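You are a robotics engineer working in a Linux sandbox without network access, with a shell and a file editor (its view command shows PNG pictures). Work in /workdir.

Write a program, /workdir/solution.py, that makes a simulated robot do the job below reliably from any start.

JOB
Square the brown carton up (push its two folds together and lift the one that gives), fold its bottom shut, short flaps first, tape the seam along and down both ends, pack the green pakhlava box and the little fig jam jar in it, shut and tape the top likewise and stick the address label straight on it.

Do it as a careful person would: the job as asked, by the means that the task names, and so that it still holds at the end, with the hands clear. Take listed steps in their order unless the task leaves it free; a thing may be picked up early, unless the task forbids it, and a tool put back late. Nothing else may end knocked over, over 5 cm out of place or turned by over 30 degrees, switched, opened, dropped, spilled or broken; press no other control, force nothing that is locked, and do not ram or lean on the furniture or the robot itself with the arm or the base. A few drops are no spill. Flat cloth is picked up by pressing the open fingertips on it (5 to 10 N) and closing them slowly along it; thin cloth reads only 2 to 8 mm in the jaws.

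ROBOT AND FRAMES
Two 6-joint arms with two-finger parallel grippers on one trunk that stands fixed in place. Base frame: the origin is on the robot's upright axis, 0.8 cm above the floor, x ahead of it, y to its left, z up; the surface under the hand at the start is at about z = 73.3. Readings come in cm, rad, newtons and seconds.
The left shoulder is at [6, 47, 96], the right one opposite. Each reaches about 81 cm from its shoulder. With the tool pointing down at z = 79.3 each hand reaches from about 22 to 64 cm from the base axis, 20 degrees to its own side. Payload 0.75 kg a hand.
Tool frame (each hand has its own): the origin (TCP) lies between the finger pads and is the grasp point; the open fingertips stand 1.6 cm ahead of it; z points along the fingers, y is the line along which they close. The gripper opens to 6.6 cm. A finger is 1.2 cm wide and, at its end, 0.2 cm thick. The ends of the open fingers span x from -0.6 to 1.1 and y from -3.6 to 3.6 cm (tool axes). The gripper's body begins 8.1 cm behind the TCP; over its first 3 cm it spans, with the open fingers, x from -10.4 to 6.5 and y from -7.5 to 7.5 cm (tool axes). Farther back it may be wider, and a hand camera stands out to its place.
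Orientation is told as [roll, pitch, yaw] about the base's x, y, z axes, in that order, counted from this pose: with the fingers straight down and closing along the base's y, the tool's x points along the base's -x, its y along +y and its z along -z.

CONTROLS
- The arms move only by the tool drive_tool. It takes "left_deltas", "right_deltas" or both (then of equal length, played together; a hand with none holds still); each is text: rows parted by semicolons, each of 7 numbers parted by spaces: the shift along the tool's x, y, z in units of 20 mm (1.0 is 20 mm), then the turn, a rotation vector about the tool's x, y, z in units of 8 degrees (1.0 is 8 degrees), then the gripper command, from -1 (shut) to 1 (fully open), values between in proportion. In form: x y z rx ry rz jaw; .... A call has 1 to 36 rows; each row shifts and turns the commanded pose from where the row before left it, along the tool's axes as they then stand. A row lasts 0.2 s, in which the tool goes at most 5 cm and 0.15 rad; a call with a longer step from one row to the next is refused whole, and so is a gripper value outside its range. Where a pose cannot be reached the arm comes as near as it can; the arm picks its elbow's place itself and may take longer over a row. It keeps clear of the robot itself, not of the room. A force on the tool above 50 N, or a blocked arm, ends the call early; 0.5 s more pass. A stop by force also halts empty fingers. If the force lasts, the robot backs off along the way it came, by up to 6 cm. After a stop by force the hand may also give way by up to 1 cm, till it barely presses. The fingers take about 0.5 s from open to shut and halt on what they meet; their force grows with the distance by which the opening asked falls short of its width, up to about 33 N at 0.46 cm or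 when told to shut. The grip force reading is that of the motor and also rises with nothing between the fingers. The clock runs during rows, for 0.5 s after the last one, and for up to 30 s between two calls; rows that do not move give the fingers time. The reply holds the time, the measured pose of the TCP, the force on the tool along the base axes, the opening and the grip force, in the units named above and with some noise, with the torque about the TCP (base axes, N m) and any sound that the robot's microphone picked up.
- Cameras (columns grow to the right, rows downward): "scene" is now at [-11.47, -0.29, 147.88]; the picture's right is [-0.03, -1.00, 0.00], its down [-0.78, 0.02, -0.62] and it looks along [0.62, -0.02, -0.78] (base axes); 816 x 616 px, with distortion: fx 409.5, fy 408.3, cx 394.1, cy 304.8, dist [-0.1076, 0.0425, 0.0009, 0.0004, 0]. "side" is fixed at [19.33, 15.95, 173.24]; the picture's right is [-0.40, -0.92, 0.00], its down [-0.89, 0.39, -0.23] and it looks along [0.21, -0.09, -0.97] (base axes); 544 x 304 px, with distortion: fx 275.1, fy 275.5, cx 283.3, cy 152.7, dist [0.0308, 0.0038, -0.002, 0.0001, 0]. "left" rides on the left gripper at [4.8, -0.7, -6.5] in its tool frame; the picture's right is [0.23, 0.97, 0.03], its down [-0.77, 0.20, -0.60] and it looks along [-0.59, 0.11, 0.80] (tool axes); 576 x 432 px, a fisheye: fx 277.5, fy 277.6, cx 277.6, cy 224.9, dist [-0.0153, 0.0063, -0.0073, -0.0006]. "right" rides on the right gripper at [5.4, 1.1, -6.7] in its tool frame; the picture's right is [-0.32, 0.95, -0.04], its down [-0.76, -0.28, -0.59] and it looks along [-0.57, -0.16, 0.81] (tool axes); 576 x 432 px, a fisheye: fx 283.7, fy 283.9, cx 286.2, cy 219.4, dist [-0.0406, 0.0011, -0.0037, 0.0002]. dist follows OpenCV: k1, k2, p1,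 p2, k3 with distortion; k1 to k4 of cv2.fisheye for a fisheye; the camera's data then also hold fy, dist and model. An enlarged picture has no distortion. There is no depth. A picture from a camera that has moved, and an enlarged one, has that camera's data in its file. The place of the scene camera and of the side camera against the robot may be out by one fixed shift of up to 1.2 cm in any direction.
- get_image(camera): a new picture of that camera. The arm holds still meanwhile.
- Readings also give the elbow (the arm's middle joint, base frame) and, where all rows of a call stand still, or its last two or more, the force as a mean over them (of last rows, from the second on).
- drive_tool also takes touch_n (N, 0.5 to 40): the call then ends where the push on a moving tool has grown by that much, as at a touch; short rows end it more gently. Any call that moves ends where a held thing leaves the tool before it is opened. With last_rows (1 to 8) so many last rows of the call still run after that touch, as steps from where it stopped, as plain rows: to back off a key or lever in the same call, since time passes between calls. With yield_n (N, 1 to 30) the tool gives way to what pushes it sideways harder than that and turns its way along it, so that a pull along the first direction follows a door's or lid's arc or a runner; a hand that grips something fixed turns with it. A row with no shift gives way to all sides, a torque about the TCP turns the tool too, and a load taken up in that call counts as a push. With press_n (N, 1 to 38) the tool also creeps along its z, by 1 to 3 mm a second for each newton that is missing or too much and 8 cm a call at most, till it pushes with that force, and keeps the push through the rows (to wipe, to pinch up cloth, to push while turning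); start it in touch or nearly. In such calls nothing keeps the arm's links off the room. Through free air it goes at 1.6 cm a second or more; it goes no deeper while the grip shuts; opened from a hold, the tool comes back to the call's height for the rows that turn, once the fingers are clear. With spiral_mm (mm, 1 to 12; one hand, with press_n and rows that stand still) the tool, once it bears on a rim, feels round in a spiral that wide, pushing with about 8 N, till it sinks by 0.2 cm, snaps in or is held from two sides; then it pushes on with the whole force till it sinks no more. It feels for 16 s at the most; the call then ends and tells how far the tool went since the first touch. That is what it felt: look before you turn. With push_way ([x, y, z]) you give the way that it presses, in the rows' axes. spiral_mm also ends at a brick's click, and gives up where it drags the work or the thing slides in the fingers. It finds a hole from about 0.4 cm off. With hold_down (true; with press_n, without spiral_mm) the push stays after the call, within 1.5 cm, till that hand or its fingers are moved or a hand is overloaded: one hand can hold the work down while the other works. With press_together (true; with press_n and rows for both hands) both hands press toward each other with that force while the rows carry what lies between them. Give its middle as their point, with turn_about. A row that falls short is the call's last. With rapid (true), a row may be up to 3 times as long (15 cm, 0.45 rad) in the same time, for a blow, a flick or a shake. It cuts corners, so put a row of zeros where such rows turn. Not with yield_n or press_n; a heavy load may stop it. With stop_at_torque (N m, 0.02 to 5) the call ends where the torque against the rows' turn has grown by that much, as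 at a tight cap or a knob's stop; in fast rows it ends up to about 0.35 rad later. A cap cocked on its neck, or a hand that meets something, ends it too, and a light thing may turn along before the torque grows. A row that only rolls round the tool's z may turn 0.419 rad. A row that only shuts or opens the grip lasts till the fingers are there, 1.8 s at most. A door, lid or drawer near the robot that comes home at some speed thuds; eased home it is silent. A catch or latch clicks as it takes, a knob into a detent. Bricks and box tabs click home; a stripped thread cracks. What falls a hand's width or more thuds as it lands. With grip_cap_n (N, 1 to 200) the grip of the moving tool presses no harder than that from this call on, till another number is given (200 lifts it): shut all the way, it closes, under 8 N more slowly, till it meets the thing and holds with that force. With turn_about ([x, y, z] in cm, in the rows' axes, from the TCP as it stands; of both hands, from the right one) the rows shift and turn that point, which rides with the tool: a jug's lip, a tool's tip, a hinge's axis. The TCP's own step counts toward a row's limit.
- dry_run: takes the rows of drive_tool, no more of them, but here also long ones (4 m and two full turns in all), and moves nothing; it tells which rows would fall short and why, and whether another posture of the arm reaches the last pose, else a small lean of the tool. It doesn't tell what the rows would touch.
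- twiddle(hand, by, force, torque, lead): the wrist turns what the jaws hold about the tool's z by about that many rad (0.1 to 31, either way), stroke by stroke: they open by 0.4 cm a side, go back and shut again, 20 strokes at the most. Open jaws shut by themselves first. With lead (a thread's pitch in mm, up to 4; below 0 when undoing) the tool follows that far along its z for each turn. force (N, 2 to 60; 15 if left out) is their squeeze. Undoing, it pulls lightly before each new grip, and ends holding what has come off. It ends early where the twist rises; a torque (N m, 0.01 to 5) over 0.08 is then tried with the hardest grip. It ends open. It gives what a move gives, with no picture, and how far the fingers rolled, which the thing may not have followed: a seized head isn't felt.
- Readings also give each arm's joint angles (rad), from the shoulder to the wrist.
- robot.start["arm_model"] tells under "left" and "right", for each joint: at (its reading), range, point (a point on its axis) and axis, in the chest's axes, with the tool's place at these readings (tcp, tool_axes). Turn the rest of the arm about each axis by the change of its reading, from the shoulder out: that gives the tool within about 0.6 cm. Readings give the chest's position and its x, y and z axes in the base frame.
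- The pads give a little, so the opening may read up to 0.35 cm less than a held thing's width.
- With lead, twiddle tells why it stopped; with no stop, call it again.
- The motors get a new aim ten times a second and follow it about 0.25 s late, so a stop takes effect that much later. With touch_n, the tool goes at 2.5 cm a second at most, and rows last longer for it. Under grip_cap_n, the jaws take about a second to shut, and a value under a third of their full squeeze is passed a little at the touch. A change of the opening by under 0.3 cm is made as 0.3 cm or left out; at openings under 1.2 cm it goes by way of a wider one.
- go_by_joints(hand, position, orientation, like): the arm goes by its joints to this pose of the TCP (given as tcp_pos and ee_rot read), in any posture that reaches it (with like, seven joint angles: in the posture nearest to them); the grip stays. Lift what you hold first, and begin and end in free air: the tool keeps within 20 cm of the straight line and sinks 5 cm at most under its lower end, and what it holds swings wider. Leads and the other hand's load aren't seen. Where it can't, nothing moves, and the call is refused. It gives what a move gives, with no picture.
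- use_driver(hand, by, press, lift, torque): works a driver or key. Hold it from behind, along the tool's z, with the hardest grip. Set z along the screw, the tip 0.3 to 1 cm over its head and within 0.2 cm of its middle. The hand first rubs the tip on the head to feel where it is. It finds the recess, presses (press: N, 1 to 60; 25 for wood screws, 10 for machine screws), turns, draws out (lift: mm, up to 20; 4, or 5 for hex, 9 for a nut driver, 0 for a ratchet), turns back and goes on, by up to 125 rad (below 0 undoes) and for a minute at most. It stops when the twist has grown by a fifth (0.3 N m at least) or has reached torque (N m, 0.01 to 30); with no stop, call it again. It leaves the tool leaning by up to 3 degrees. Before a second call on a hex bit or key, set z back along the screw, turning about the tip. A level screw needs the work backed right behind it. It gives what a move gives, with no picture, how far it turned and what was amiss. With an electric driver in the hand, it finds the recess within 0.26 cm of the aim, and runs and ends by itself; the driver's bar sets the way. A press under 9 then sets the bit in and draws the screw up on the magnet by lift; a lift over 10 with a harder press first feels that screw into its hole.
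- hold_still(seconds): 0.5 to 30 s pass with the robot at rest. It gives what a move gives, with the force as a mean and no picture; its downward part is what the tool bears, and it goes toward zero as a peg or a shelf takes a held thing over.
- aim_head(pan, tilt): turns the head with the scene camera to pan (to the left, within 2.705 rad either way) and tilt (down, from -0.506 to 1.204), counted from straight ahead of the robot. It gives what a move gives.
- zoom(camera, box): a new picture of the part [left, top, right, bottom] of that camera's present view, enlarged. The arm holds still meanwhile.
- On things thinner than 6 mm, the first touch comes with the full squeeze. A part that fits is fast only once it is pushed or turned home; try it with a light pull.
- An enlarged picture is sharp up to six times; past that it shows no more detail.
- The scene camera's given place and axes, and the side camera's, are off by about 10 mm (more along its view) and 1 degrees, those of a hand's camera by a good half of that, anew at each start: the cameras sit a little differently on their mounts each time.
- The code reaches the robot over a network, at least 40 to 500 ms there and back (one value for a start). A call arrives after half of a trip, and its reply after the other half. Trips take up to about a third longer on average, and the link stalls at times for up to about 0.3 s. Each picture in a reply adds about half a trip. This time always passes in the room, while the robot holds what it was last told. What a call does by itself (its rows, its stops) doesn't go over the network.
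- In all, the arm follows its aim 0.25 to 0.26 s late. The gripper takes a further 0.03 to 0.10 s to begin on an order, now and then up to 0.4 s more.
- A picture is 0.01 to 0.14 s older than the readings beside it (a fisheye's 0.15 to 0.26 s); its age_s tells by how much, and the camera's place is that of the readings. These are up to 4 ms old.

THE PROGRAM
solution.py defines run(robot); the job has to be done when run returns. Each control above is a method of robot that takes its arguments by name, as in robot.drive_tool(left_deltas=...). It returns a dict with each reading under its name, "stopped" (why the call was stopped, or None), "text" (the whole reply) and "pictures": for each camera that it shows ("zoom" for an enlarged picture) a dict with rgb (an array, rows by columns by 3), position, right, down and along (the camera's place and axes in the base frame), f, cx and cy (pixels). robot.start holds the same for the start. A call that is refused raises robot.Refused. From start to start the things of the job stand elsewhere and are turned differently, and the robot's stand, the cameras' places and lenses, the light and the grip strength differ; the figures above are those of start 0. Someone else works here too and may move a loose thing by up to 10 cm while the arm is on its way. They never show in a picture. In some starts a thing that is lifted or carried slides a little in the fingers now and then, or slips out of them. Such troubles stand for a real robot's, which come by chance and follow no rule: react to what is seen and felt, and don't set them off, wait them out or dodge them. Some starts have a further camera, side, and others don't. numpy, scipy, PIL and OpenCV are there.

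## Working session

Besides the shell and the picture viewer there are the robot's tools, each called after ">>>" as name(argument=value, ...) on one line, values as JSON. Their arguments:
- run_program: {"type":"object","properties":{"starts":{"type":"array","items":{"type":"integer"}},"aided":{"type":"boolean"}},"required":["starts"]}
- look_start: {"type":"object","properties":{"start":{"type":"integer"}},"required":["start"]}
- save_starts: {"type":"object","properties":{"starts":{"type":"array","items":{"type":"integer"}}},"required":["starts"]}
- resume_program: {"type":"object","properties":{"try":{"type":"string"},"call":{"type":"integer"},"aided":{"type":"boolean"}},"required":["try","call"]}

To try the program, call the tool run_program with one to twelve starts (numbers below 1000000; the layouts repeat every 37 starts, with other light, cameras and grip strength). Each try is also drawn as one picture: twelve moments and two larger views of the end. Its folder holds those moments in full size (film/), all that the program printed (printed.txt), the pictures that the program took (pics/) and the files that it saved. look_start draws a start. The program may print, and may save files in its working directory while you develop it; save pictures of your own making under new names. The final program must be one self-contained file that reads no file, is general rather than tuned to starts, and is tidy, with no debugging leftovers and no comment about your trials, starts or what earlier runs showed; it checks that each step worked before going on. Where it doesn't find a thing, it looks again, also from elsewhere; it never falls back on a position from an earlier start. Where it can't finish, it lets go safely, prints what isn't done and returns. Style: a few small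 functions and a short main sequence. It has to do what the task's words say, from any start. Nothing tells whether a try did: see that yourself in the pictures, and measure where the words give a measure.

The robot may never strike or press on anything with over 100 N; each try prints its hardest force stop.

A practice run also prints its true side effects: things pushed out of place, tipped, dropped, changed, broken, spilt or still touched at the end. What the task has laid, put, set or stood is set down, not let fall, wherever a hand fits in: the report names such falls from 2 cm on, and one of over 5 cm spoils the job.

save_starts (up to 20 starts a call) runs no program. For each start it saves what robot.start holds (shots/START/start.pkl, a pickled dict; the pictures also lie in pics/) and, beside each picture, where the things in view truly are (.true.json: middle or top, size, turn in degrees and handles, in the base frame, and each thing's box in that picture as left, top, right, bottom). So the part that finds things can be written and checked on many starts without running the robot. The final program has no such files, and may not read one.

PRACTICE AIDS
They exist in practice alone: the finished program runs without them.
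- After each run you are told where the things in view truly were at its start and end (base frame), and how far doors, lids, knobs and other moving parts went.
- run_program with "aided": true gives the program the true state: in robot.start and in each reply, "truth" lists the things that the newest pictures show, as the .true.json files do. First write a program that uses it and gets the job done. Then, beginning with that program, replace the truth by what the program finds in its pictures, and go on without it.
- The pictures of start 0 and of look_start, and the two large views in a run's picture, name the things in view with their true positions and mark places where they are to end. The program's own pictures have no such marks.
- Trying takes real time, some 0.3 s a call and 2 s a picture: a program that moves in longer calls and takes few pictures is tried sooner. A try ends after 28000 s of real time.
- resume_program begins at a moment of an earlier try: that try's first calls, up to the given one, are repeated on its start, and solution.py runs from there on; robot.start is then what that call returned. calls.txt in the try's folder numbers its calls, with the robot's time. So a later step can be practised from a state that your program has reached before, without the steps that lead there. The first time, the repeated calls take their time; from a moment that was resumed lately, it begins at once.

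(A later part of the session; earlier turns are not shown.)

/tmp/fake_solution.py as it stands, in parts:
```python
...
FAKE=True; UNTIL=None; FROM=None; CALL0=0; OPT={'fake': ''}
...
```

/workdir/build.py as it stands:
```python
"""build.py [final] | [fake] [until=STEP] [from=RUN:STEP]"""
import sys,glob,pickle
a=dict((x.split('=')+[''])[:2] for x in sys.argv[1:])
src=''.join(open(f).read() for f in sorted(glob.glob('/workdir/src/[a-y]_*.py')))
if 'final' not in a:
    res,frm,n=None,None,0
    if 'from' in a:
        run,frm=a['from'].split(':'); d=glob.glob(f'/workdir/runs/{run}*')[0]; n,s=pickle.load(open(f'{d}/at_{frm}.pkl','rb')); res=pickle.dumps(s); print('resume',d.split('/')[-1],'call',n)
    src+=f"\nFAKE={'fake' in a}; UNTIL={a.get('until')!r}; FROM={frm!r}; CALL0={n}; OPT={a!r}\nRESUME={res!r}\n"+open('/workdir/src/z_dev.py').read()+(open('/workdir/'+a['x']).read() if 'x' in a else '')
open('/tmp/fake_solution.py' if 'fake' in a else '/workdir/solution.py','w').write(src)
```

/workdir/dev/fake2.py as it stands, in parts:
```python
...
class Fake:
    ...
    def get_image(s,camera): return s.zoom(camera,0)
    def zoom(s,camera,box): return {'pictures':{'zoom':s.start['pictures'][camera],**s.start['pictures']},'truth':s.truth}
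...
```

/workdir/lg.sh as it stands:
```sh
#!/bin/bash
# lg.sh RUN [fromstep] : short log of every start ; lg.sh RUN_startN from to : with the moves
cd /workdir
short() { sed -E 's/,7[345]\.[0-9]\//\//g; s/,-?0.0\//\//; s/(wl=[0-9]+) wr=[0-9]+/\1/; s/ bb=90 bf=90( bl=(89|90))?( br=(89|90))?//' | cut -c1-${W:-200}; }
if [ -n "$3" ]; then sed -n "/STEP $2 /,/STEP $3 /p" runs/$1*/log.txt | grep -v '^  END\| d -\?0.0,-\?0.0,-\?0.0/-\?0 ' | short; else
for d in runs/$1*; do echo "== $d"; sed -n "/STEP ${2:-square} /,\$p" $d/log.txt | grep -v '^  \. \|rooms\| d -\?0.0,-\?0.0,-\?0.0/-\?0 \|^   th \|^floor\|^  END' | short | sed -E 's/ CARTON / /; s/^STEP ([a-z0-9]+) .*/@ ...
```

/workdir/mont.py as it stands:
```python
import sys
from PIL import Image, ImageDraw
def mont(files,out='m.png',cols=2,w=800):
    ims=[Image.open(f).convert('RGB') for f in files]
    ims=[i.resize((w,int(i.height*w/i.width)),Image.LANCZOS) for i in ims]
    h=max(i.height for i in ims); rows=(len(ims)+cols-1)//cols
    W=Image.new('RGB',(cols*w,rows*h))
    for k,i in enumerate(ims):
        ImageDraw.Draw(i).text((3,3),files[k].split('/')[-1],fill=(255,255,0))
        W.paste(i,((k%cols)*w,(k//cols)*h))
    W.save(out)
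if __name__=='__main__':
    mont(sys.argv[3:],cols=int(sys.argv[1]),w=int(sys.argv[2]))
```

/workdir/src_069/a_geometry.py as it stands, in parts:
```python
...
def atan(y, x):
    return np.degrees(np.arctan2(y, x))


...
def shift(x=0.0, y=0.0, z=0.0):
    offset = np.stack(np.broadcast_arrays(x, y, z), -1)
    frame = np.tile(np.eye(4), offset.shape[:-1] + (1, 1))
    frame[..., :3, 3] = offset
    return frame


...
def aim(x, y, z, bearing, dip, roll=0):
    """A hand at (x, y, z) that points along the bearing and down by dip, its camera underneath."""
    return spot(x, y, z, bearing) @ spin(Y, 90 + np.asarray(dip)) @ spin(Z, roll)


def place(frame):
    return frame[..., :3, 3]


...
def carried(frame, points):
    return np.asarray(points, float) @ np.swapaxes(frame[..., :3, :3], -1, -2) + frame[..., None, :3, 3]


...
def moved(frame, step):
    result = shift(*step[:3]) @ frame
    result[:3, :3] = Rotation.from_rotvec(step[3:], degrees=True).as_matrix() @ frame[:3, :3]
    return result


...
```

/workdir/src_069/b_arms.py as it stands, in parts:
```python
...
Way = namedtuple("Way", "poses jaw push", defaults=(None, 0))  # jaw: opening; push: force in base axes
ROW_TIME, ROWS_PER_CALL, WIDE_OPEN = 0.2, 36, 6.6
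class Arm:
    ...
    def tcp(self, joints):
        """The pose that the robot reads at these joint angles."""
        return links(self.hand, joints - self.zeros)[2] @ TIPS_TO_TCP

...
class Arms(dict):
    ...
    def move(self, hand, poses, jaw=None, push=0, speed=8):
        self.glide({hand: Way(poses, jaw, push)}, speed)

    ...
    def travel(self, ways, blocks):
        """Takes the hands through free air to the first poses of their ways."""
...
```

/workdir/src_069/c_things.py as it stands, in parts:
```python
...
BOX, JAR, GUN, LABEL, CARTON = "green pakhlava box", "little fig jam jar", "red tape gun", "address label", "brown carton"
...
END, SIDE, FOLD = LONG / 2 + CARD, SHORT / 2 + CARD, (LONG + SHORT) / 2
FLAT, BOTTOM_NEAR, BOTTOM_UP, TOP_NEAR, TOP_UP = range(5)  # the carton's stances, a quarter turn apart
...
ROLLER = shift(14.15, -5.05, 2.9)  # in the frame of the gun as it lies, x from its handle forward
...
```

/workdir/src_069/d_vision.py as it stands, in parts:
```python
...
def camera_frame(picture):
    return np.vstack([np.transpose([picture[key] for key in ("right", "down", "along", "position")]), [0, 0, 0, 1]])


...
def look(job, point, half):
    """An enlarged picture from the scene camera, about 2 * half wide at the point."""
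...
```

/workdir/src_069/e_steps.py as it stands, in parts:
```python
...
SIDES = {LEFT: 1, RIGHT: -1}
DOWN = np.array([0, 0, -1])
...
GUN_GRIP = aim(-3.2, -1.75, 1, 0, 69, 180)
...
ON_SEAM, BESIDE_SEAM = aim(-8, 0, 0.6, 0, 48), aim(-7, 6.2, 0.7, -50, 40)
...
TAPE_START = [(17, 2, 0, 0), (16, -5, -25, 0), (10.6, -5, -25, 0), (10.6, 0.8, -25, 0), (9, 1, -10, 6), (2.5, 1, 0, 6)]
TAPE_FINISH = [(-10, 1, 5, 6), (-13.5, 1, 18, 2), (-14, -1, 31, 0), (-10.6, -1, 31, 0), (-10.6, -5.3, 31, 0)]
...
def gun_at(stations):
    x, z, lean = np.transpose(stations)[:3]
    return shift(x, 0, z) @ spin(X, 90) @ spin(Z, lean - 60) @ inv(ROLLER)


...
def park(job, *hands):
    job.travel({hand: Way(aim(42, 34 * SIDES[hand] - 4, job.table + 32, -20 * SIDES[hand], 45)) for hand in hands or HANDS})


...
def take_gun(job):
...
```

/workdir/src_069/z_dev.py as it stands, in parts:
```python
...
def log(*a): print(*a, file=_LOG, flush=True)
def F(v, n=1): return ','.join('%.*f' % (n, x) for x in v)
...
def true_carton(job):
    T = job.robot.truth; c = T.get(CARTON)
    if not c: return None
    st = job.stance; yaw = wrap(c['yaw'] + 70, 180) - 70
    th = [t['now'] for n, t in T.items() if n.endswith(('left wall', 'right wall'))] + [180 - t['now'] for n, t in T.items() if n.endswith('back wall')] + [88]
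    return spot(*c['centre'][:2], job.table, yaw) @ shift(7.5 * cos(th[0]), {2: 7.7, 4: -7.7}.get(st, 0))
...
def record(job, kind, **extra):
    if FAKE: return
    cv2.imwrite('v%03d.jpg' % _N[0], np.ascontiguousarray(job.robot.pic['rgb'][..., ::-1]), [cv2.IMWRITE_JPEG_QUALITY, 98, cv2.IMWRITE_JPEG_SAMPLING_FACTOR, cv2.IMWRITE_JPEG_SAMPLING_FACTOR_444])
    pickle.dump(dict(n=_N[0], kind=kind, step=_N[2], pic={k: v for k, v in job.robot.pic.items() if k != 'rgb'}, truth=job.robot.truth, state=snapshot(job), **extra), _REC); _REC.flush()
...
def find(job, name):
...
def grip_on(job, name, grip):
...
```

View /workdir/m.png

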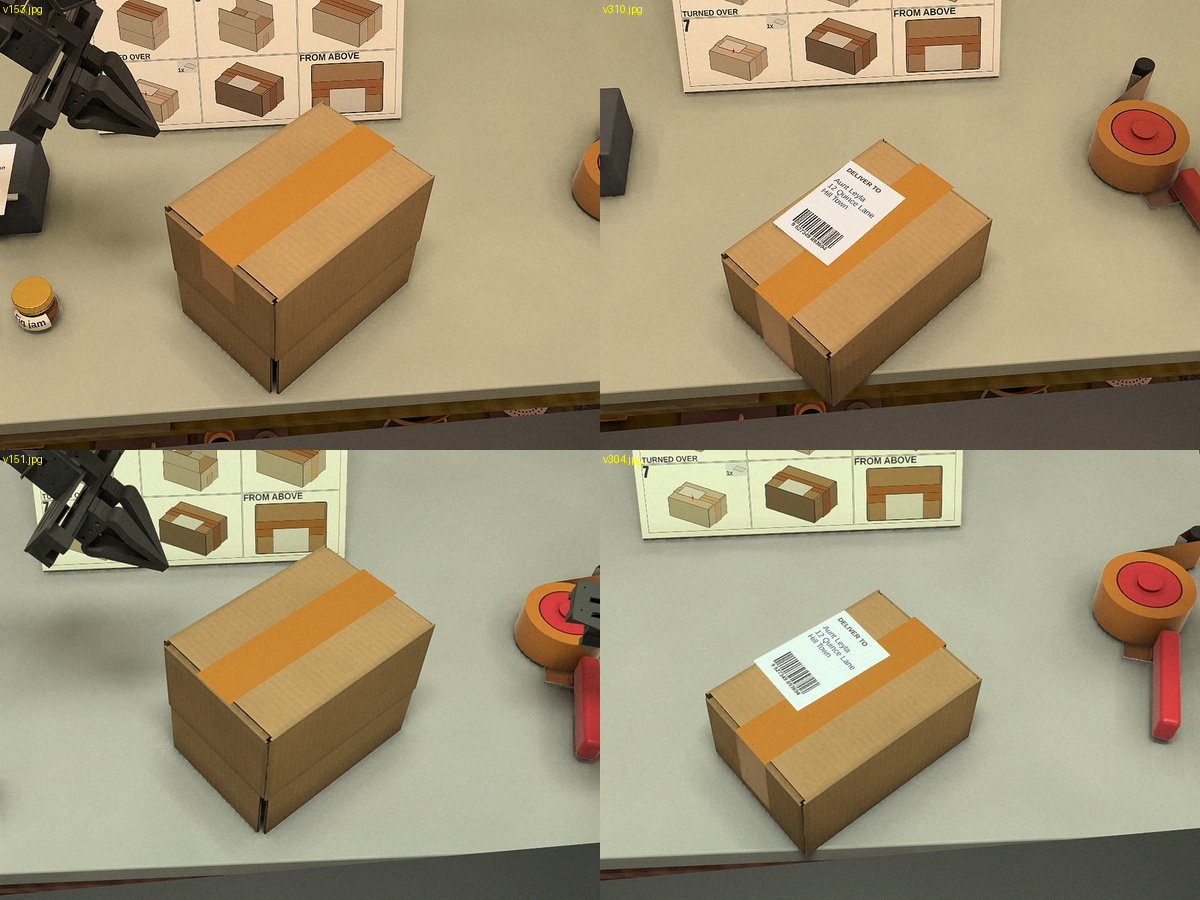

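```bash
cd /workdir && python3 - <<'EOF'
import cv2,numpy as np
ims=[]
for f,b in (('runs/069_start9/v151.jpg',(200,240,400,540)),('runs/069_start9/v169.jpg',None),('runs/069_start9/v160.jpg',None),('runs/069_start0/v163.jpg',None)):
    im=cv2.imread(f); im=im[b[1]:b[3],b[0]:b[2]] if b else im[100:560,160:660]
    im=cv2.resize(im,None,fx=400/im.shape[0],fy=400/im.shape[0]); ims.append(np.uint8(np.clip(im*2.0,0,255)))
cv2.imwrite('m.png',np.hstack(ims[:3]))
EOF
./lg.sh 069_start9 btape t2 | cut -c1-150; ./lg.sh 069_start6 room square | cut -c1-200
```

```text
STEP btape 127 t=243
  128 red tape gun 46.8,-49.0/-20 0
  . 129 travel:354 r e=0.3,0.0,0.1 r0 F=8,1,-3 w5.5
  130 red tape gun 46.8,-49.0/-20 0
  . 131 take_gun:829 r e=0.0,0.0,0.0 r0 F=-5,1,5 w5.5
  . 132 grip:370 r e=0.3,0.0,0.1 r1 F=-5,0,4 w2.2
  . 133 rise:676 r e=0.2,-0.0,-0.0 r1 F=0,0,-11 w2.2
  134 CARTON 37.7,-13.5/-59 d 0.1,-0.2/-0 wl=90
  . 135 travel:354 r e=0.2,0.0,0.1 r1 F=1,1,-7 w2.2
  . 136 travel:354 r e=0.2,0.1,0.0 r1 F=1,1,-7 w2.2
  gun: roller off 0.3,4.2,-0.1 grip -3.4,-2.1,0.7
  . 138 roll:863 r e=1.2,-1.5,-0.6 r5 F=-2,-10,-3 w2.2 heard: rip
  . 139 roll:863 r e=0.4,-0.3,-0.2 r3 F=-3,-8,-0 w2.2 heard: rip, rip
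  . 140 tape_seam:872 l e=0.2,-0.1,0.0 r0 F=4,-3,14 w0.0
  . 141 roll:863 r e=-1.1,0.5,-0.2 r2 F=-2,25,-6 w2.2 heard: rip, rip, rip, rip
  . 142 roll:863 r e=-1.1,0.6,0.1 r3 F=-2,4,0 w2.2
  . 143 roll:863 r e=-0.1,0.1,0.1 r2 F=0,10,-6 w2.2
  . 144 roll:863 r e=-0.1,-0.0,-0.2 r1 F=1,20,-0 w2.2 heard: snap
  . 145 tape_seam:878 r e=0.1,0.0,-0.2 r1 F=5,10,-0 w2.2
  . 146 rise:676 l e=0.3,0.0,-0.2 r1 F=0,-1,-5 w0.0
  . 147 travel:354 r e=0.1,0.1,-0.0 r0 F=2,1,0 w2.2
  . 148 lay_gun_down:840 r e=0.3,-0.1,0.2 r0 F=-5,0,4 w2.2
  . 149 grip:370 r e=0.3,0.1,0.1 r1 F=-4,0,2 w5.0
  . 150 rise:676 r e=0.2,-0.1,0.0 r0 F=6,-0,-4 w5.0
  151 CARTON 39.1,-14.2/-55 d 1.3,0.9/4 wl=90
STEP t2 151 t=305
STEP room 39 t=50
  40 red tape gun 60.3,-45.5/17 0
  . 41 travel:354 r e=0.2,-0.0,0.1 r0 F=-8,1,1 w5.4
  42 red tape gun 60.3,-45.5/17 0
  . 43 take_gun:829 r e=0.1,-0.1,0.0 r0 F=-6,1,4 w5.4
  . 44 grip:370 r e=0.3,0.4,0.0 r1 F=-9,1,4 w2.2
  . 45 rise:676 r e=0.0,0.0,0.0 r0 F=4,-0,0 w0.0 stopped in row 5 (right hand): the held thing left the tool; the commanded pose is now the measured one
FAILED room Trouble('the move was cut short: stopped in row 5 (right hand): the held thing left the tool; the commanded pose is now the measured one') [('make_room', 856), ('take_gun', 833), ('rise', 
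```

View /workdir/m.png

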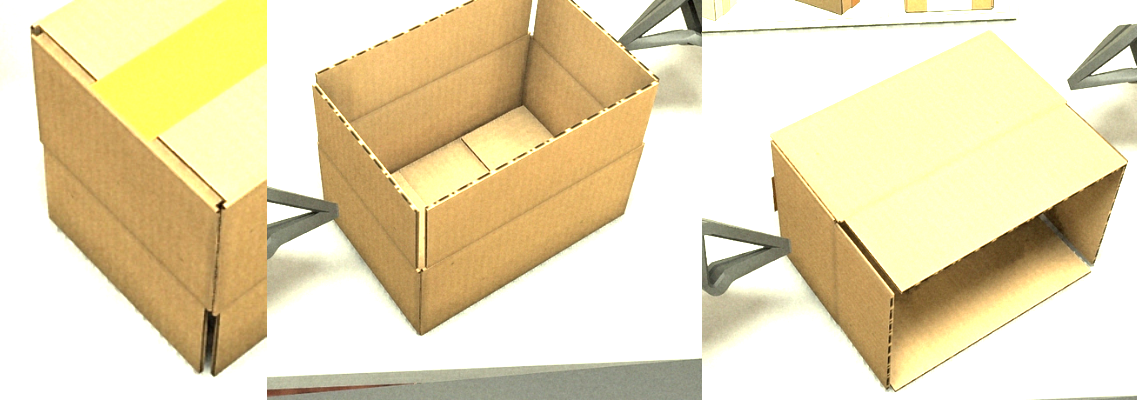

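```bash
cd /workdir && grep -h 'roll:\|gun: ' runs/069_start0/log.txt runs/069_start9/log.txt runs/067_start9/log.txt | cut -c1-110; grep -h -i 'rip\|snap' runs/03[4-9]*/log.txt | cut -c1-150 | head -30
```

```text
  gun: roller off 0.1,0.3,0.4 grip -2.8,-1.6,1.1
  . 139 roll:863 r e=0.0,0.1,0.1 r3 F=-3,-6,5 w2.2 heard: rip, rip
  . 140 roll:863 r e=0.4,-0.3,-0.1 r3 F=-2,-6,2 w2.2 heard: rip
  . 142 roll:863 r e=-1.6,0.6,-0.4 r3 F=-3,5,-0 w2.2 heard: rip, rip, rip, rip
  . 143 roll:863 r e=-1.6,0.5,0.0 r3 F=-4,3,1 w2.2 heard: rip
  . 144 roll:863 r e=-0.1,0.0,-0.2 r1 F=-0,5,-9 w2.2
  . 145 roll:863 r e=0.1,-0.0,-0.5 r1 F=0,10,-6 w2.2 heard: snap
  gun: roller off 0.2,0.4,0.6 grip -2.7,-1.8,1.3
  . 280 roll:863 r e=2.1,-1.9,-0.6 r6 F=1,-12,2 w2.3 heard: rip
  . 281 roll:863 r e=0.3,0.1,-0.1 r2 F=-2,-6,2 w2.3 heard: rip
  . 283 roll:863 r e=-1.6,0.8,0.0 r4 F=-4,-0,0 w2.2 heard: rip, rip, rip, rip
  . 284 roll:863 r e=-1.6,0.8,0.0 r3 F=-1,-8,0 w2.2 heard: rip, snap, rip
  gun: roller off 0.3,4.2,-0.1 grip -3.4,-2.1,0.7
  . 138 roll:863 r e=1.2,-1.5,-0.6 r5 F=-2,-10,-3 w2.2 heard: rip
  . 139 roll:863 r e=0.4,-0.3,-0.2 r3 F=-3,-8,-0 w2.2 heard: rip, rip
  . 141 roll:863 r e=-1.1,0.5,-0.2 r2 F=-2,25,-6 w2.2 heard: rip, rip, rip, rip
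  . 142 roll:863 r e=-1.1,0.6,0.1 r3 F=-2,4,0 w2.2
  . 143 roll:863 r e=-0.1,0.1,0.1 r2 F=0,10,-6 w2.2
  . 144 roll:863 r e=-0.1,-0.0,-0.2 r1 F=1,20,-0 w2.2 heard: snap
  gun: roller off 0.8,2.7,-0.1 grip -3.6,-2.4,0.7
  . 275 roll:863 r e=1.2,-1.5,-0.6 r5 F=-1,-10,-1 w2.2 heard: rip, rip
  . 276 roll:863 r e=0.2,-0.2,-0.0 r2 F=-2,-8,2 w2.2 heard: rip
  . 278 roll:863 r e=-1.8,0.7,0.3 r4 F=-3,23,-7 w2.2 heard: rip, rip, rip, rip
  . 279 roll:863 r e=-1.9,0.7,0.2 r4 F=-3,0,1 w2.2 heard: rip, snap, rip
  gun: roller off 0.6,2.8,0.3 grip -3.2,-2.4,0.7
  . 135 roll:854 r e=1.2,-1.9,-0.2 r5 F=5,-3,4 w2.2 heard: rip
  . 136 roll:854 r e=0.4,-0.3,-0.2 r2 F=-3,-7,-0 w2.3 heard: rip
  . 138 roll:854 r e=-1.4,0.7,1.0 r3 F=-4,4,5 w2.2 heard: rip, rip, rip, rip
  . 139 roll:854 r e=-0.3,0.1,-0.1 r2 F=-2,2,-1 w2.2
  . 140 roll:854 r e=0.1,-0.0,-0.1 r1 F=-1,2,-9 w2.2
  . 141 roll:854 r e=0.1,-0.1,-0.2 r1 F=0,14,-3 w2.2 heard: snap
   gun: grip -4.9,-2.4,-0.5 turn -43,-1,172 roller 49.2,-19.0,92.8 tilt 93
   gun: grip -4.6,-1.8,-0.4 turn -43,2,171 roller 47.1,-18.3,87.4 tilt 90
   gun: grip -4.7,-2.0,-0.5 turn -43,-2,172 roller 45.5,-16.6,87.3 tilt 90
   TEXT ['heard: rip, rip']
   gun: grip -4.9,-2.5,-0.5 turn -44,-2,172 roller 44.8,-16.4,92.4 tilt 89
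   TEXT ['heard: rip, rip']
   gun: grip -5.0,-2.5,-0.5 turn -44,-3,174 roller 39.8,-9.9,93.2 tilt 90
   gun: grip -5.1,-2.6,-0.5 turn -43,-2,172 roller 38.6,-8.4,96.7 tilt 91
   TEXT ['heard: rip']
   gun: grip -5.0,-2.6,-0.5 turn -43,-1,173 roller 38.4,-8.4,93.2 tilt 90
   TEXT ['heard: rip']
   TEXT ['heard: rip, rip, rip, rip']
   gun: grip -5.0,-2.6,-0.4 turn -43,-1,173 roller 27.3,3.2,92.3 tilt 90
   gun: grip -5.0,-2.6,-0.4 turn -43,-2,171 roller 28.3,2.3,85.4 tilt 92
   gun: grip -4.8,-2.6,-0.3 turn -42,-2,172 roller 27.5,2.5,85.8 tilt 91
   gun: grip -4.8,-2.7,-0.4 turn -42,-1,171 roller 24.5,6.2,85.7 tilt 90
   TEXT ['heard: rip']
   gun: grip -5.2,-2.4,-0.4 turn -42,-1,171 roller 28.4,2.2,90.2 tilt 92
   TEXT ['heard: rip']
   gun: grip -5.1,-2.4,-0.4 turn -42,-1,172 roller 28.2,2.0,85.3 tilt 91
   gun: grip -5.0,-2.6,-0.4 turn -42,-2,171 roller 28.1,2.1,85.0 tilt 91
   gun: grip -4.9,-2.7,-0.3 turn -42,-2,171 roller 27.8,2.7,85.7 tilt 91
   gun: grip -4.6,-2.7,-0.4 turn -43,-0,172 roller 26.6,3.8,86.6 tilt 91
   gun: grip -4.9,-2.6,-0.4 turn -42,-1,171 roller 23.7,7.2,87.5 tilt 90
   TEXT ['heard: snap']
   TEXT ['heard: snap']
   gun: grip -4.8,-2.7,-0.4 turn -41,-3,171 roller 22.6,8.1,89.8 tilt 90
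```

```bash
cd /workdir && cat > dev/xw.py <<'EOF'

def walls(job):
    for h, k in SIDES.items():
        job.travel({h: Way(job.rim @ aim(-k * (END + 5), 0, 1, 90 - 90 * k - 12, 12 if job.stance == BOTTOM_UP else 16, 180 if 0 else 0) @ shift(), WIDE_OPEN)})
        if FAKE: continue
        p = job.robot.get_image(camera=h)['pictures'][h]; pickle.dump((p, job.rim, job.arms[h].at, job.arms[h].tcp(job.arms[h].measured)), open('wall_%s_%d.pkl' % (h, _N[0]), 'wb'))
EOF
python3 - <<'EOF'
import cv2,numpy as np
ims=[]
for f,b in (('runs/069_start9/v304.jpg',(130,310,300,560)),('runs/069_start0/v310.jpg',(150,320,330,560)),('runs/069_start0/v153.jpg',(210,270,390,510)),('runs/069_start9/v304.jpg',(370,180,550,400))):
    im=cv2.imread('/workdir/'+f); im=im[b[1]:b[3],b[0]:b[2]]
    im=cv2.resize(im,None,fx=420/im.shape[0],fy=420/im.shape[0],interpolation=cv2.INTER_CUBIC); ims.append(np.uint8(np.clip(im*1.5,0,255)))
cv2.imwrite('/workdir/m.png',np.hstack(ims))
EOF
grep -h 'tape_seam:878' runs/069_start[09]/log.txt | cut -c1-120
```

```text
  . 146 tape_seam:878 r e=0.4,-0.3,-0.2 r1 F=5,10,-3 w2.2
  . 285 tape_seam:878 r e=0.3,0.2,-0.2 r1 F=4,10,-4 w2.2 heard: snap
  . 145 tape_seam:878 r e=0.1,0.0,-0.2 r1 F=5,10,-0 w2.2
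  . 280 tape_seam:878 r e=0.1,-0.1,0.1 r0 F=4,10,-3 w2.2 heard: snap
```

View /workdir/m.png

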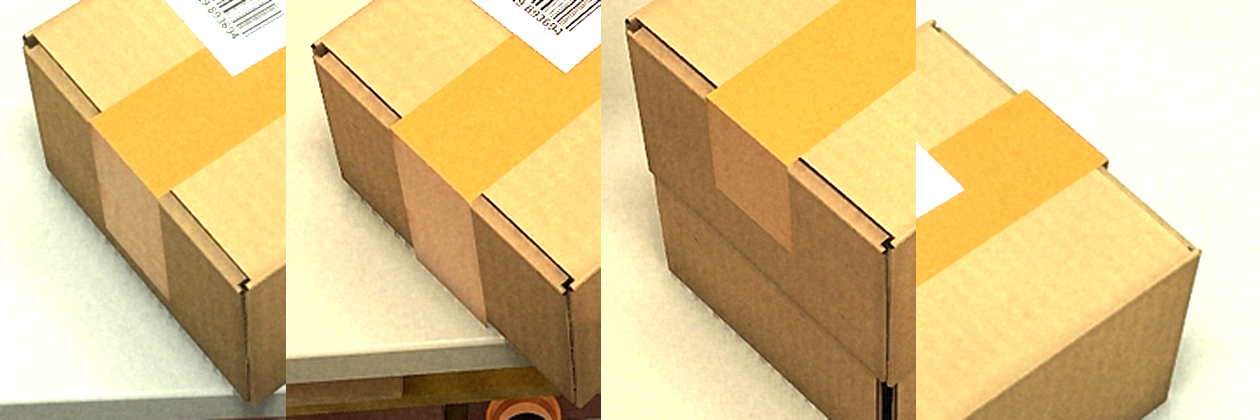

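```bash
cd /workdir && cat > dev/x3.py <<'EOF'

def true_gun(job, G0):
    t = job.robot.truth.get(GUN)
    if not t: return None
    def G(r): T = moved(G0, np.r_[0, 0, 0, r]); T[:3, 3] = t['centre']; return T @ shift(z=-2.9)
    return G(least_squares(lambda r: np.r_[(carried(G(r), [(-9.35, -1.78, 2.9)])[0] - t['handles'][0]) / .05, (np.degrees(np.arccos(G(r)[2, 2])) - t['tilt']) / .3, r * .002], np.zeros(3)).x)
def probe_tape(job):
    arms = job.arms
    def roll(stations, see=True):
        arms.heard = ''
        arms.move(RIGHT, rim @ gun_at(stations) @ grip, push=np.array(stations)[:, 3:] * DOWN, speed=4.5)
        s = [l for l in arms.heard.split('\n') if 'heard' in l]; txt = ''
        if see:
            G0 = arms[RIGHT].at @ inv(grip); look(job, place(G0 @ shift(6, -3, 0)), 17); record(job, 'held ' + GUN, grip=grip); T = true_gun(job, G0); C = true_carton(job)
            if T is not None and C is not None:
                R = inv(C @ inv(job.carton) @ job.rim) @ T
                txt = 'roller %s lean %.0f axis %s' % (F(place(R @ ROLLER)), atan(R[2, 0], R[0, 0]) + 60, F(np.degrees(R[[0, 2], 2]), 0))
        log('P', _N[0], stations[-1], txt, *[x[x.index('heard'):].split('clock')[0] for x in s])
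    gun = take_gun(job); find(job, CARTON); rim = job.rim
    job.travel({RIGHT: Way(rim @ gun_at(TAPE_START + TAPE_FINISH) @ GUN_GRIP)})
    grip = grip_on(job, GUN, GUN_GRIP)
    roll(TAPE_START[:2])
    for x in (13.2, 12.8, 12.4, 11.9, 11.4): roll([(x, -5, -25, 0)])
    for z in (-4, -3, -2, -1, 0): roll([(11.4, z, -25, 0)], z == -2)
    roll([(11.2, 1, -25, 0), (9, 1, -10, 6)], False)
    for x in (8, 7, 6, 5, 4, 3, 2): roll([(x, 1, 0, 6)], x == 4)
    arms.move(LEFT, rim @ [shift(-3, 0, 5) @ ON_SEAM, shift(z=4) @ BESIDE_SEAM, BESIDE_SEAM], [5, 0, 0], np.outer([0, 0, 14], DOWN))
    roll([(-10, 1, 5, 6)]); roll([(-13.5, 1, 22, 2), (-14, -1, 38, 0)])
    for x in (12.8, 12.1, 11.4): roll([(-x, -1, 38, 0)])
    for z in (-2, -3, -4, -5): roll([(-11.4, z, 38, 0)])
    for a in (33, 28, 23, 18, 13): roll([(-11.4, -5, a, 0)])
    roll([(-15, -4, 10, 0)]); roll([(-22, -2, -10, 0)]); roll([(-26, 0, -24, 0)])
    arms.move(RIGHT, rim @ gun_at([(-20, 6, -20), (0, 7, -10)]) @ grip, speed=15)
    raise RuntimeError('done')
STEPS = [(n, probe_tape if n == 'btape' else s) for n, s in STEPS]
EOF
python3 build.py from=069_start9:btape x=dev/x3.py
```

```text
resume 069_start9 call 127
```

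>>> resume_program(try="069_start9", call=127, aided=true)

```text
start 9: the program ran to its end; ended at 323 s after 75 calls; force stops 0; side effects: pc carton back bottom is still touched; pc gun is still touched; picture: runs/070_start9/film.png
truly, at the start (base frame, cm): brown carton middle [42.7, -6.4, 73.5], turned -105.0 degrees; green pakhlava box middle [35.9, 32.4, 75.0], turned 25.0 degrees; brown carton inside top [38.4, -5.2, 81.2], turned -105.0 degrees; little fig jam jar middle [33.4, 21.2, 75.8], turned -84.0 degrees; address label middle [49.7, 30.7, 80.8], turned -91.0 degrees; label feeder middle [52.3, 30.7, 77.1], turned -91.0 degrees; brown carton left bottom flap middle [35.4, -0.8, 74.1], turned to 0.0 degrees (shut 90.0, open 0.0); brown carton front bottom flap middle [34.1, -4.1, 73.5], turned to 0.0 degrees (shut 90.0, open 0.0); brown carton back bottom flap middle [30.3, -18.6, 74.4], turned to 0.0 degrees (shut 90.0, open 0.0); brown carton left wall middle [43.6, -3.0, 74.1], turned to 2.0 degrees (shut 90.0, open 0.0); brown carton back wall middle [38.8, -20.8, 74.4], turned to 178.0 degrees (shut 90.0, open 0.0); brown carton left top flap middle [51.8, -5.2, 74.1], turned to 0.0 degrees (shut 90.0, open 0.0); brown carton front top flap middle [51.3, -8.7, 73.5], turned to 0.0 degrees (shut 90.0, open 0.0); brown carton back top flap middle [47.4, -23.1, 74.4], turned to 0.0 degrees (shut 90.0, open 0.0)
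truly, at the end (base frame, cm): brown carton middle [31.6, -17.5, 86.0], turned -58.0 degrees; green pakhlava box middle [35.9, 32.4, 75.0], turned 25.0 degrees; brown carton inside top [38.0, -13.4, 90.4], turned -58.0 degrees; little fig jam jar middle [33.4, 21.2, 75.8], turned -84.0 degrees; address label middle [49.7, 30.7, 80.8], turned -91.0 degrees; brown carton left bottom flap middle [34.1, -7.2, 90.6], turned to 90.0 degrees (shut 90.0, open 0.0); brown carton back bottom flap middle [41.3, -11.3, 91.0], turned to 90.3 degrees (shut 90.0, open 0.0); red tape gun middle [37.8, -13.3, 112.6], turned -59.0 degrees; brown carton back wall middle [44.5, -9.2, 86.0], turned to 89.9 degrees (shut 90.0, open 0.0); brown carton left wall middle [32.0, -3.9, 86.0], turned to 90.1 degrees (shut 90.0, open 0.0); brown carton front bottom flap middle [34.8, -15.5, 91.0], turned to 90.2 degrees (shut 90.0, open 0.0); brown carton right bottom flap middle [42.0, -19.6, 90.6], turned to 90.0 degrees (shut 90.0, open 0.0); brown carton back top flap middle [44.5, -9.2, 77.1], turned to -0.3 degrees (shut 90.0, open 0.0); brown carton left top flap middle [32.0, -3.9, 77.5], turned to 0.0 degrees (shut 90.0, open 0.0); brown carton right wall middle [44.1, -22.8, 86.0], turned to 90.1 degrees (shut 90.0, open 0.0); brown carton front top flap middle [31.6, -17.5, 77.1], turned to 0.2 degrees (shut 90.0, open 0.0)
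truly, parts that move: brown carton left bottom flap turns from 90 (shut) to 0 (open) degrees: 0 at the start, 0 to 116 on the way, 90 at the end; brown carton front bottom flap turns from 90 (shut) to 0 (open) degrees: 0 at the start, -0.7 to 90.3 on the way, 90.2 at the end; brown carton back bottom flap turns from 90 (shut) to 0 (open) degrees: 0 at the start, 0 to 90.3 on the way, 90.3 at the end; brown carton left wall turns from 90 (shut) to 0 (open) degrees: 2 at the start, 2 to 135 on the way, 90.1 at the end; brown carton back wall turns from 90 (shut) to 0 (open) degrees: 178 at the start, 45 to 178 on the way, 89.9 at the end; brown carton left top flap turns from 90 (shut) to 0 (open) degrees: 0 at the start, 0 to 0 on the way, 0 at the end; brown carton front top flap turns from 90 (shut) to 0 (open) degrees: 0 at the start, -0.5 to 3.1 on the way, 0.2 at the end; brown carton back top flap turns from 90 (shut) to 0 (open) degrees: 0 at the start, -0.9 to 2.2 on the way, -0.3 at the end
```

```bash
cd /workdir && grep -h '^P\|gun:\|FAILED' runs/070*/log.txt | cut -c1-140
```

```text
  . 132 take_gun:829 r e=0.1,-0.1,0.1 r0 F=-5,0,4 w5.5
  gun: roller off 0.3,4.5,0.1 grip -3.3,-2.1,0.7
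P 140 (16, -5, -25, 0) roller 16.1,-0.0,-5.2 lean -25 axis -0,-0
P 142 (13.2, -5, -25, 0) roller 13.1,-0.1,-5.2 lean -26 axis 1,-0
P 144 (12.8, -5, -25, 0) roller 12.7,-0.2,-5.3 lean -26 axis 1,-0
P 146 (12.4, -5, -25, 0) roller 12.5,-0.1,-5.3 lean -26 axis 1,0
P 148 (11.9, -5, -25, 0) roller 12.5,-0.2,-5.4 lean -25 axis -0,0
P 150 (11.4, -5, -25, 0) roller 12.5,-0.1,-5.5 lean -24 axis -3,0
P 151 (11.4, -4, -25, 0) 
P 152 (11.4, -3, -25, 0) 
P 154 (11.4, -2, -25, 0) roller 12.6,0.1,-2.1 lean -24 axis -1,0
P 155 (11.4, -1, -25, 0) 
P 156 (11.4, 0, -25, 0) 
P 157 (9, 1, -10, 6)  heard: rip
P 158 (8, 1, 0, 6) 
P 159 (7, 1, 0, 6)  heard: rip
P 160 (6, 1, 0, 6) 
P 161 (5, 1, 0, 6)  heard: rip
P 163 (4, 1, 0, 6) roller 5.5,0.3,1.1 lean 3 axis 1,1
P 164 (3, 1, 0, 6)  heard: rip
P 165 (2, 1, 0, 6) 
P 168 (-10, 1, 5, 6) roller -7.5,0.3,1.1 lean 8 axis 2,-0 heard: rip, rip
P 170 (-14, -1, 38, 0) roller -12.8,1.1,-1.1 lean 38 axis 7,-1 heard: rip, rip, rip
P 172 (-12.8, -1, 38, 0) roller -12.8,0.5,-1.1 lean 38 axis 4,-1
P 174 (-12.1, -1, 38, 0) roller -12.6,-0.2,-1.3 lean 38 axis 2,0
P 176 (-11.4, -1, 38, 0) roller -12.9,-0.3,-2.5 lean 35 axis -1,-1 heard: rip
P 178 (-11.4, -2, 38, 0) roller -12.7,-0.1,-3.0 lean 35 axis -0,-1
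P 180 (-11.4, -3, 38, 0) roller -12.7,-0.3,-4.4 lean 35 axis -1,-1 heard: rip
P 182 (-11.4, -4, 38, 0) roller -12.7,-0.1,-5.5 lean 35 axis -0,-1
P 184 (-11.4, -5, 38, 0) roller -12.7,-0.1,-6.4 lean 35 axis -0,-1
P 186 (-11.4, -5, 33, 0) roller -12.8,-0.2,-6.6 lean 30 axis -1,-1
P 188 (-11.4, -5, 28, 0) roller -12.8,-0.2,-6.5 lean 24 axis -1,-1
P 190 (-11.4, -5, 23, 0) roller -13.0,-0.0,-6.6 lean 19 axis -1,-1
P 192 (-11.4, -5, 18, 0) roller -12.8,-0.1,-6.4 lean 15 axis -1,-1
P 194 (-11.4, -5, 13, 0) roller -13.0,-0.1,-6.4 lean 9 axis -1,-1 heard: snap
P 196 (-15, -4, 10, 0) roller -15.5,0.2,-5.1 lean 8 axis -3,0
P 198 (-22, -2, -10, 0) roller -22.8,0.7,-2.6 lean -12 axis -2,-1
P 200 (-26, 0, -24, 0) roller -26.7,0.4,-0.6 lean -26 axis -0,-0
FAILED btape RuntimeError('done') [('probe_tape', 1165)]
```

```bash
cd /workdir; python3 mont.py 3 420 runs/070_start9/v{154,163,170,184,196,202}.jpg
```

```text
(no output)
```

View /workdir/m.png

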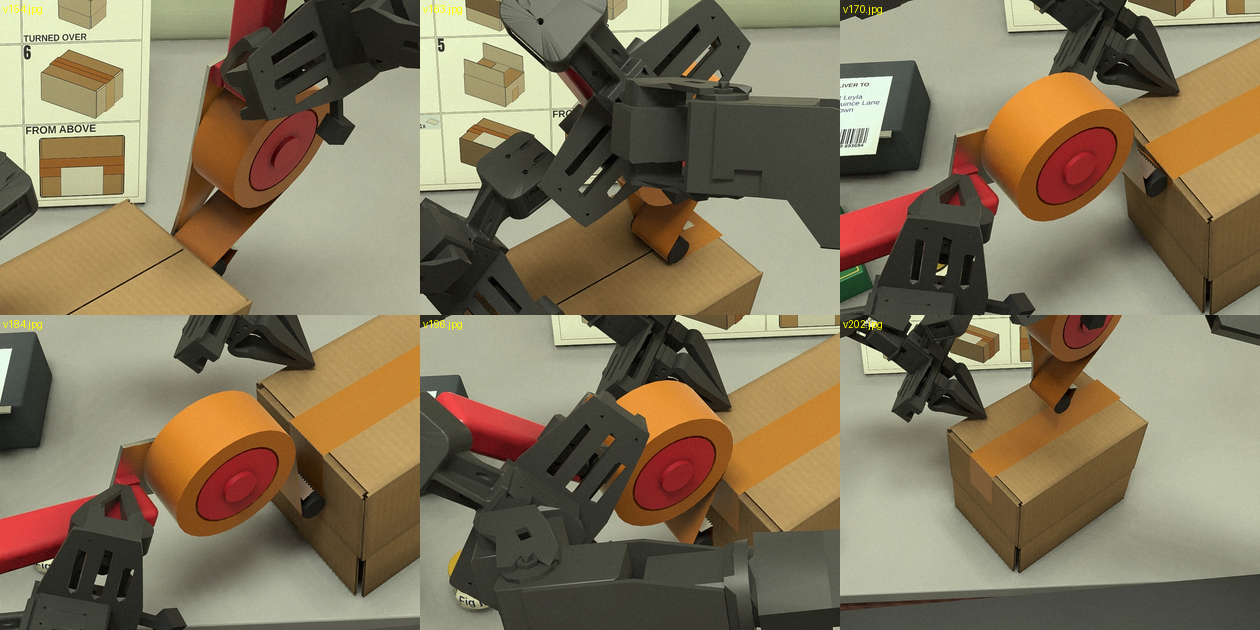

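```bash
cd /workdir && cat > dev/xw.py <<'EOF'

def walls(job):
    for h, k in SIDES.items():
        job.travel({h: Way(job.rim @ aim(-k * (END + 7), -5 if k < 0 else 6, 1, 130 if k < 0 else -40, 22, 90 * k), WIDE_OPEN)})
        if FAKE: continue
        p = job.robot.get_image(camera=h)['pictures'][h]; v = carried(inv(camera_frame(p)) @ job.rim, [(-k * END, 0, -5)])[0]
        a = np.arctan2(norm(v[:2]), v[2]); c = np.array([p['cx'], p['cy']]) + p['f'] * a * v[:2] / norm(v[:2]); c = np.clip(c, (161, 121), (414, 310))
        z = job.robot.zoom(camera=h, box=[int(x) for x in (*c - (160, 120), *c + (160, 120))])['pictures']['zoom']
        cv2.imwrite('w%03d%s.jpg' % (_N[0], h[0]), np.ascontiguousarray(z['rgb'][..., ::-1]))
    park(job)
STEPS = [x for n, s in STEPS for x in ([(n, lambda job, s=s: (walls(job), UNTIL2(), s(job)))] if n in ('t2', 'label') else [(n, s)])]
def UNTIL2():
    if OPT.get('stopw') == _N[2]: raise RuntimeError('done')
EOF
python3 build.py fake x=dev/xw.py && python3 dev/fake2.py 9; python3 build.py from=069_start9:label x=dev/xw.py stopw=label
```

```text
9 cpu 9 work 38.5,-12.0,73.3/-59 pack 33.3,-3.4,73.3/-59 | DONE 308 t=639 btape.r.q3=0
resume 069_start9 call 286
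```

>>> resume_program(try="069_start9", call=286, aided=true)

```text
start 9: the program ran to its end; ended at 606 s after 6 calls; force stops 0; side effects: none; picture: runs/071_start9/film.png
truly, at the start (base frame, cm): brown carton middle [42.7, -6.4, 73.5], turned -105.0 degrees; green pakhlava box middle [35.9, 32.4, 75.0], turned 25.0 degrees; brown carton inside top [38.4, -5.2, 81.2], turned -105.0 degrees; little fig jam jar middle [33.4, 21.2, 75.8], turned -84.0 degrees; address label middle [49.7, 30.7, 80.8], turned -91.0 degrees; label feeder middle [52.3, 30.7, 77.1], turned -91.0 degrees; brown carton left bottom flap middle [35.4, -0.8, 74.1], turned to 0.0 degrees (shut 90.0, open 0.0); brown carton front bottom flap middle [34.1, -4.1, 73.5], turned to 0.0 degrees (shut 90.0, open 0.0); brown carton back bottom flap middle [30.3, -18.6, 74.4], turned to 0.0 degrees (shut 90.0, open 0.0); brown carton left wall middle [43.6, -3.0, 74.1], turned to 2.0 degrees (shut 90.0, open 0.0); brown carton back wall middle [38.8, -20.8, 74.4], turned to 178.0 degrees (shut 90.0, open 0.0); brown carton left top flap middle [51.8, -5.2, 74.1], turned to 0.0 degrees (shut 90.0, open 0.0); brown carton front top flap middle [51.3, -8.7, 73.5], turned to 0.0 degrees (shut 90.0, open 0.0); brown carton back top flap middle [47.4, -23.1, 74.4], turned to 0.0 degrees (shut 90.0, open 0.0)
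truly, at the end (base frame, cm): brown carton middle [45.1, -8.3, 78.6], turned -59.0 degrees; green pakhlava box middle [36.3, -8.7, 75.7], turned -57.0 degrees; little fig jam jar middle [42.5, -18.6, 76.5], turned -27.0 degrees; address label middle [49.7, 30.7, 80.8], turned -91.0 degrees; brown carton left wall middle [32.7, -2.8, 78.6], turned to 89.9 degrees (shut 90.0, open 0.0); red tape gun middle [47.5, -44.5, 76.2], turned -20.0 degrees; brown carton left top flap middle [34.7, -6.0, 83.4], turned to 87.2 degrees (shut 90.0, open 0.0); brown carton left bottom flap middle [34.7, -6.0, 73.9], turned to 89.7 degrees (shut 90.0, open 0.0); brown carton front top flap middle [42.5, -9.9, 85.9], turned to 52.5 degrees (shut 90.0, open 0.0); brown carton right wall middle [44.3, -21.9, 78.6], turned to 89.9 degrees (shut 90.0, open 0.0); brown carton back top flap middle [34.5, -14.7, 86.0], turned to 52.5 degrees (shut 90.0, open 0.0); brown carton front bottom flap middle [41.8, -10.3, 73.5], turned to 90.0 degrees (shut 90.0, open 0.0); brown carton right top flap middle [42.4, -18.6, 83.4], turned to 87.2 degrees (shut 90.0, open 0.0); brown carton back bottom flap middle [35.2, -14.3, 73.5], turned to 90.0 degrees (shut 90.0, open 0.0); brown carton back wall middle [32.0, -16.3, 78.6], turned to 90.1 degrees (shut 90.0, open 0.0); brown carton right bottom flap middle [42.4, -18.6, 73.9], turned to 89.7 degrees (shut 90.0, open 0.0)
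truly, parts that move: brown carton left bottom flap turns from 90 (shut) to 0 (open) degrees: 0 at the start, 0 to 90 on the way, 89.7 at the end; brown carton front bottom flap turns from 90 (shut) to 0 (open) degrees: 0 at the start, 0 to 90.3 on the way, 90 at the end; brown carton back bottom flap turns from 90 (shut) to 0 (open) degrees: 0 at the start, 0 to 90.3 on the way, 90 at the end; brown carton left wall turns from 90 (shut) to 0 (open) degrees: 2 at the start, 2 to 90.1 on the way, 89.9 at the end; brown carton back wall turns from 90 (shut) to 0 (open) degrees: 178 at the start, 90 to 178 on the way, 90.1 at the end; brown carton left top flap turns from 90 (shut) to 0 (open) degrees: 0 at the start, 0 to 114.7 on the way, 87.2 at the end; brown carton front top flap turns from 90 (shut) to 0 (open) degrees: 0 at the start, -35.5 to 90.3 on the way, 52.5 at the end; brown carton back top flap turns from 90 (shut) to 0 (open) degrees: 0 at the start, -38.4 to 90.3 on the way, 52.5 at the end
```

```bash
cd /workdir; python3 mont.py 2 560 runs/071*/w*.jpg
```

```text
(no output)
```

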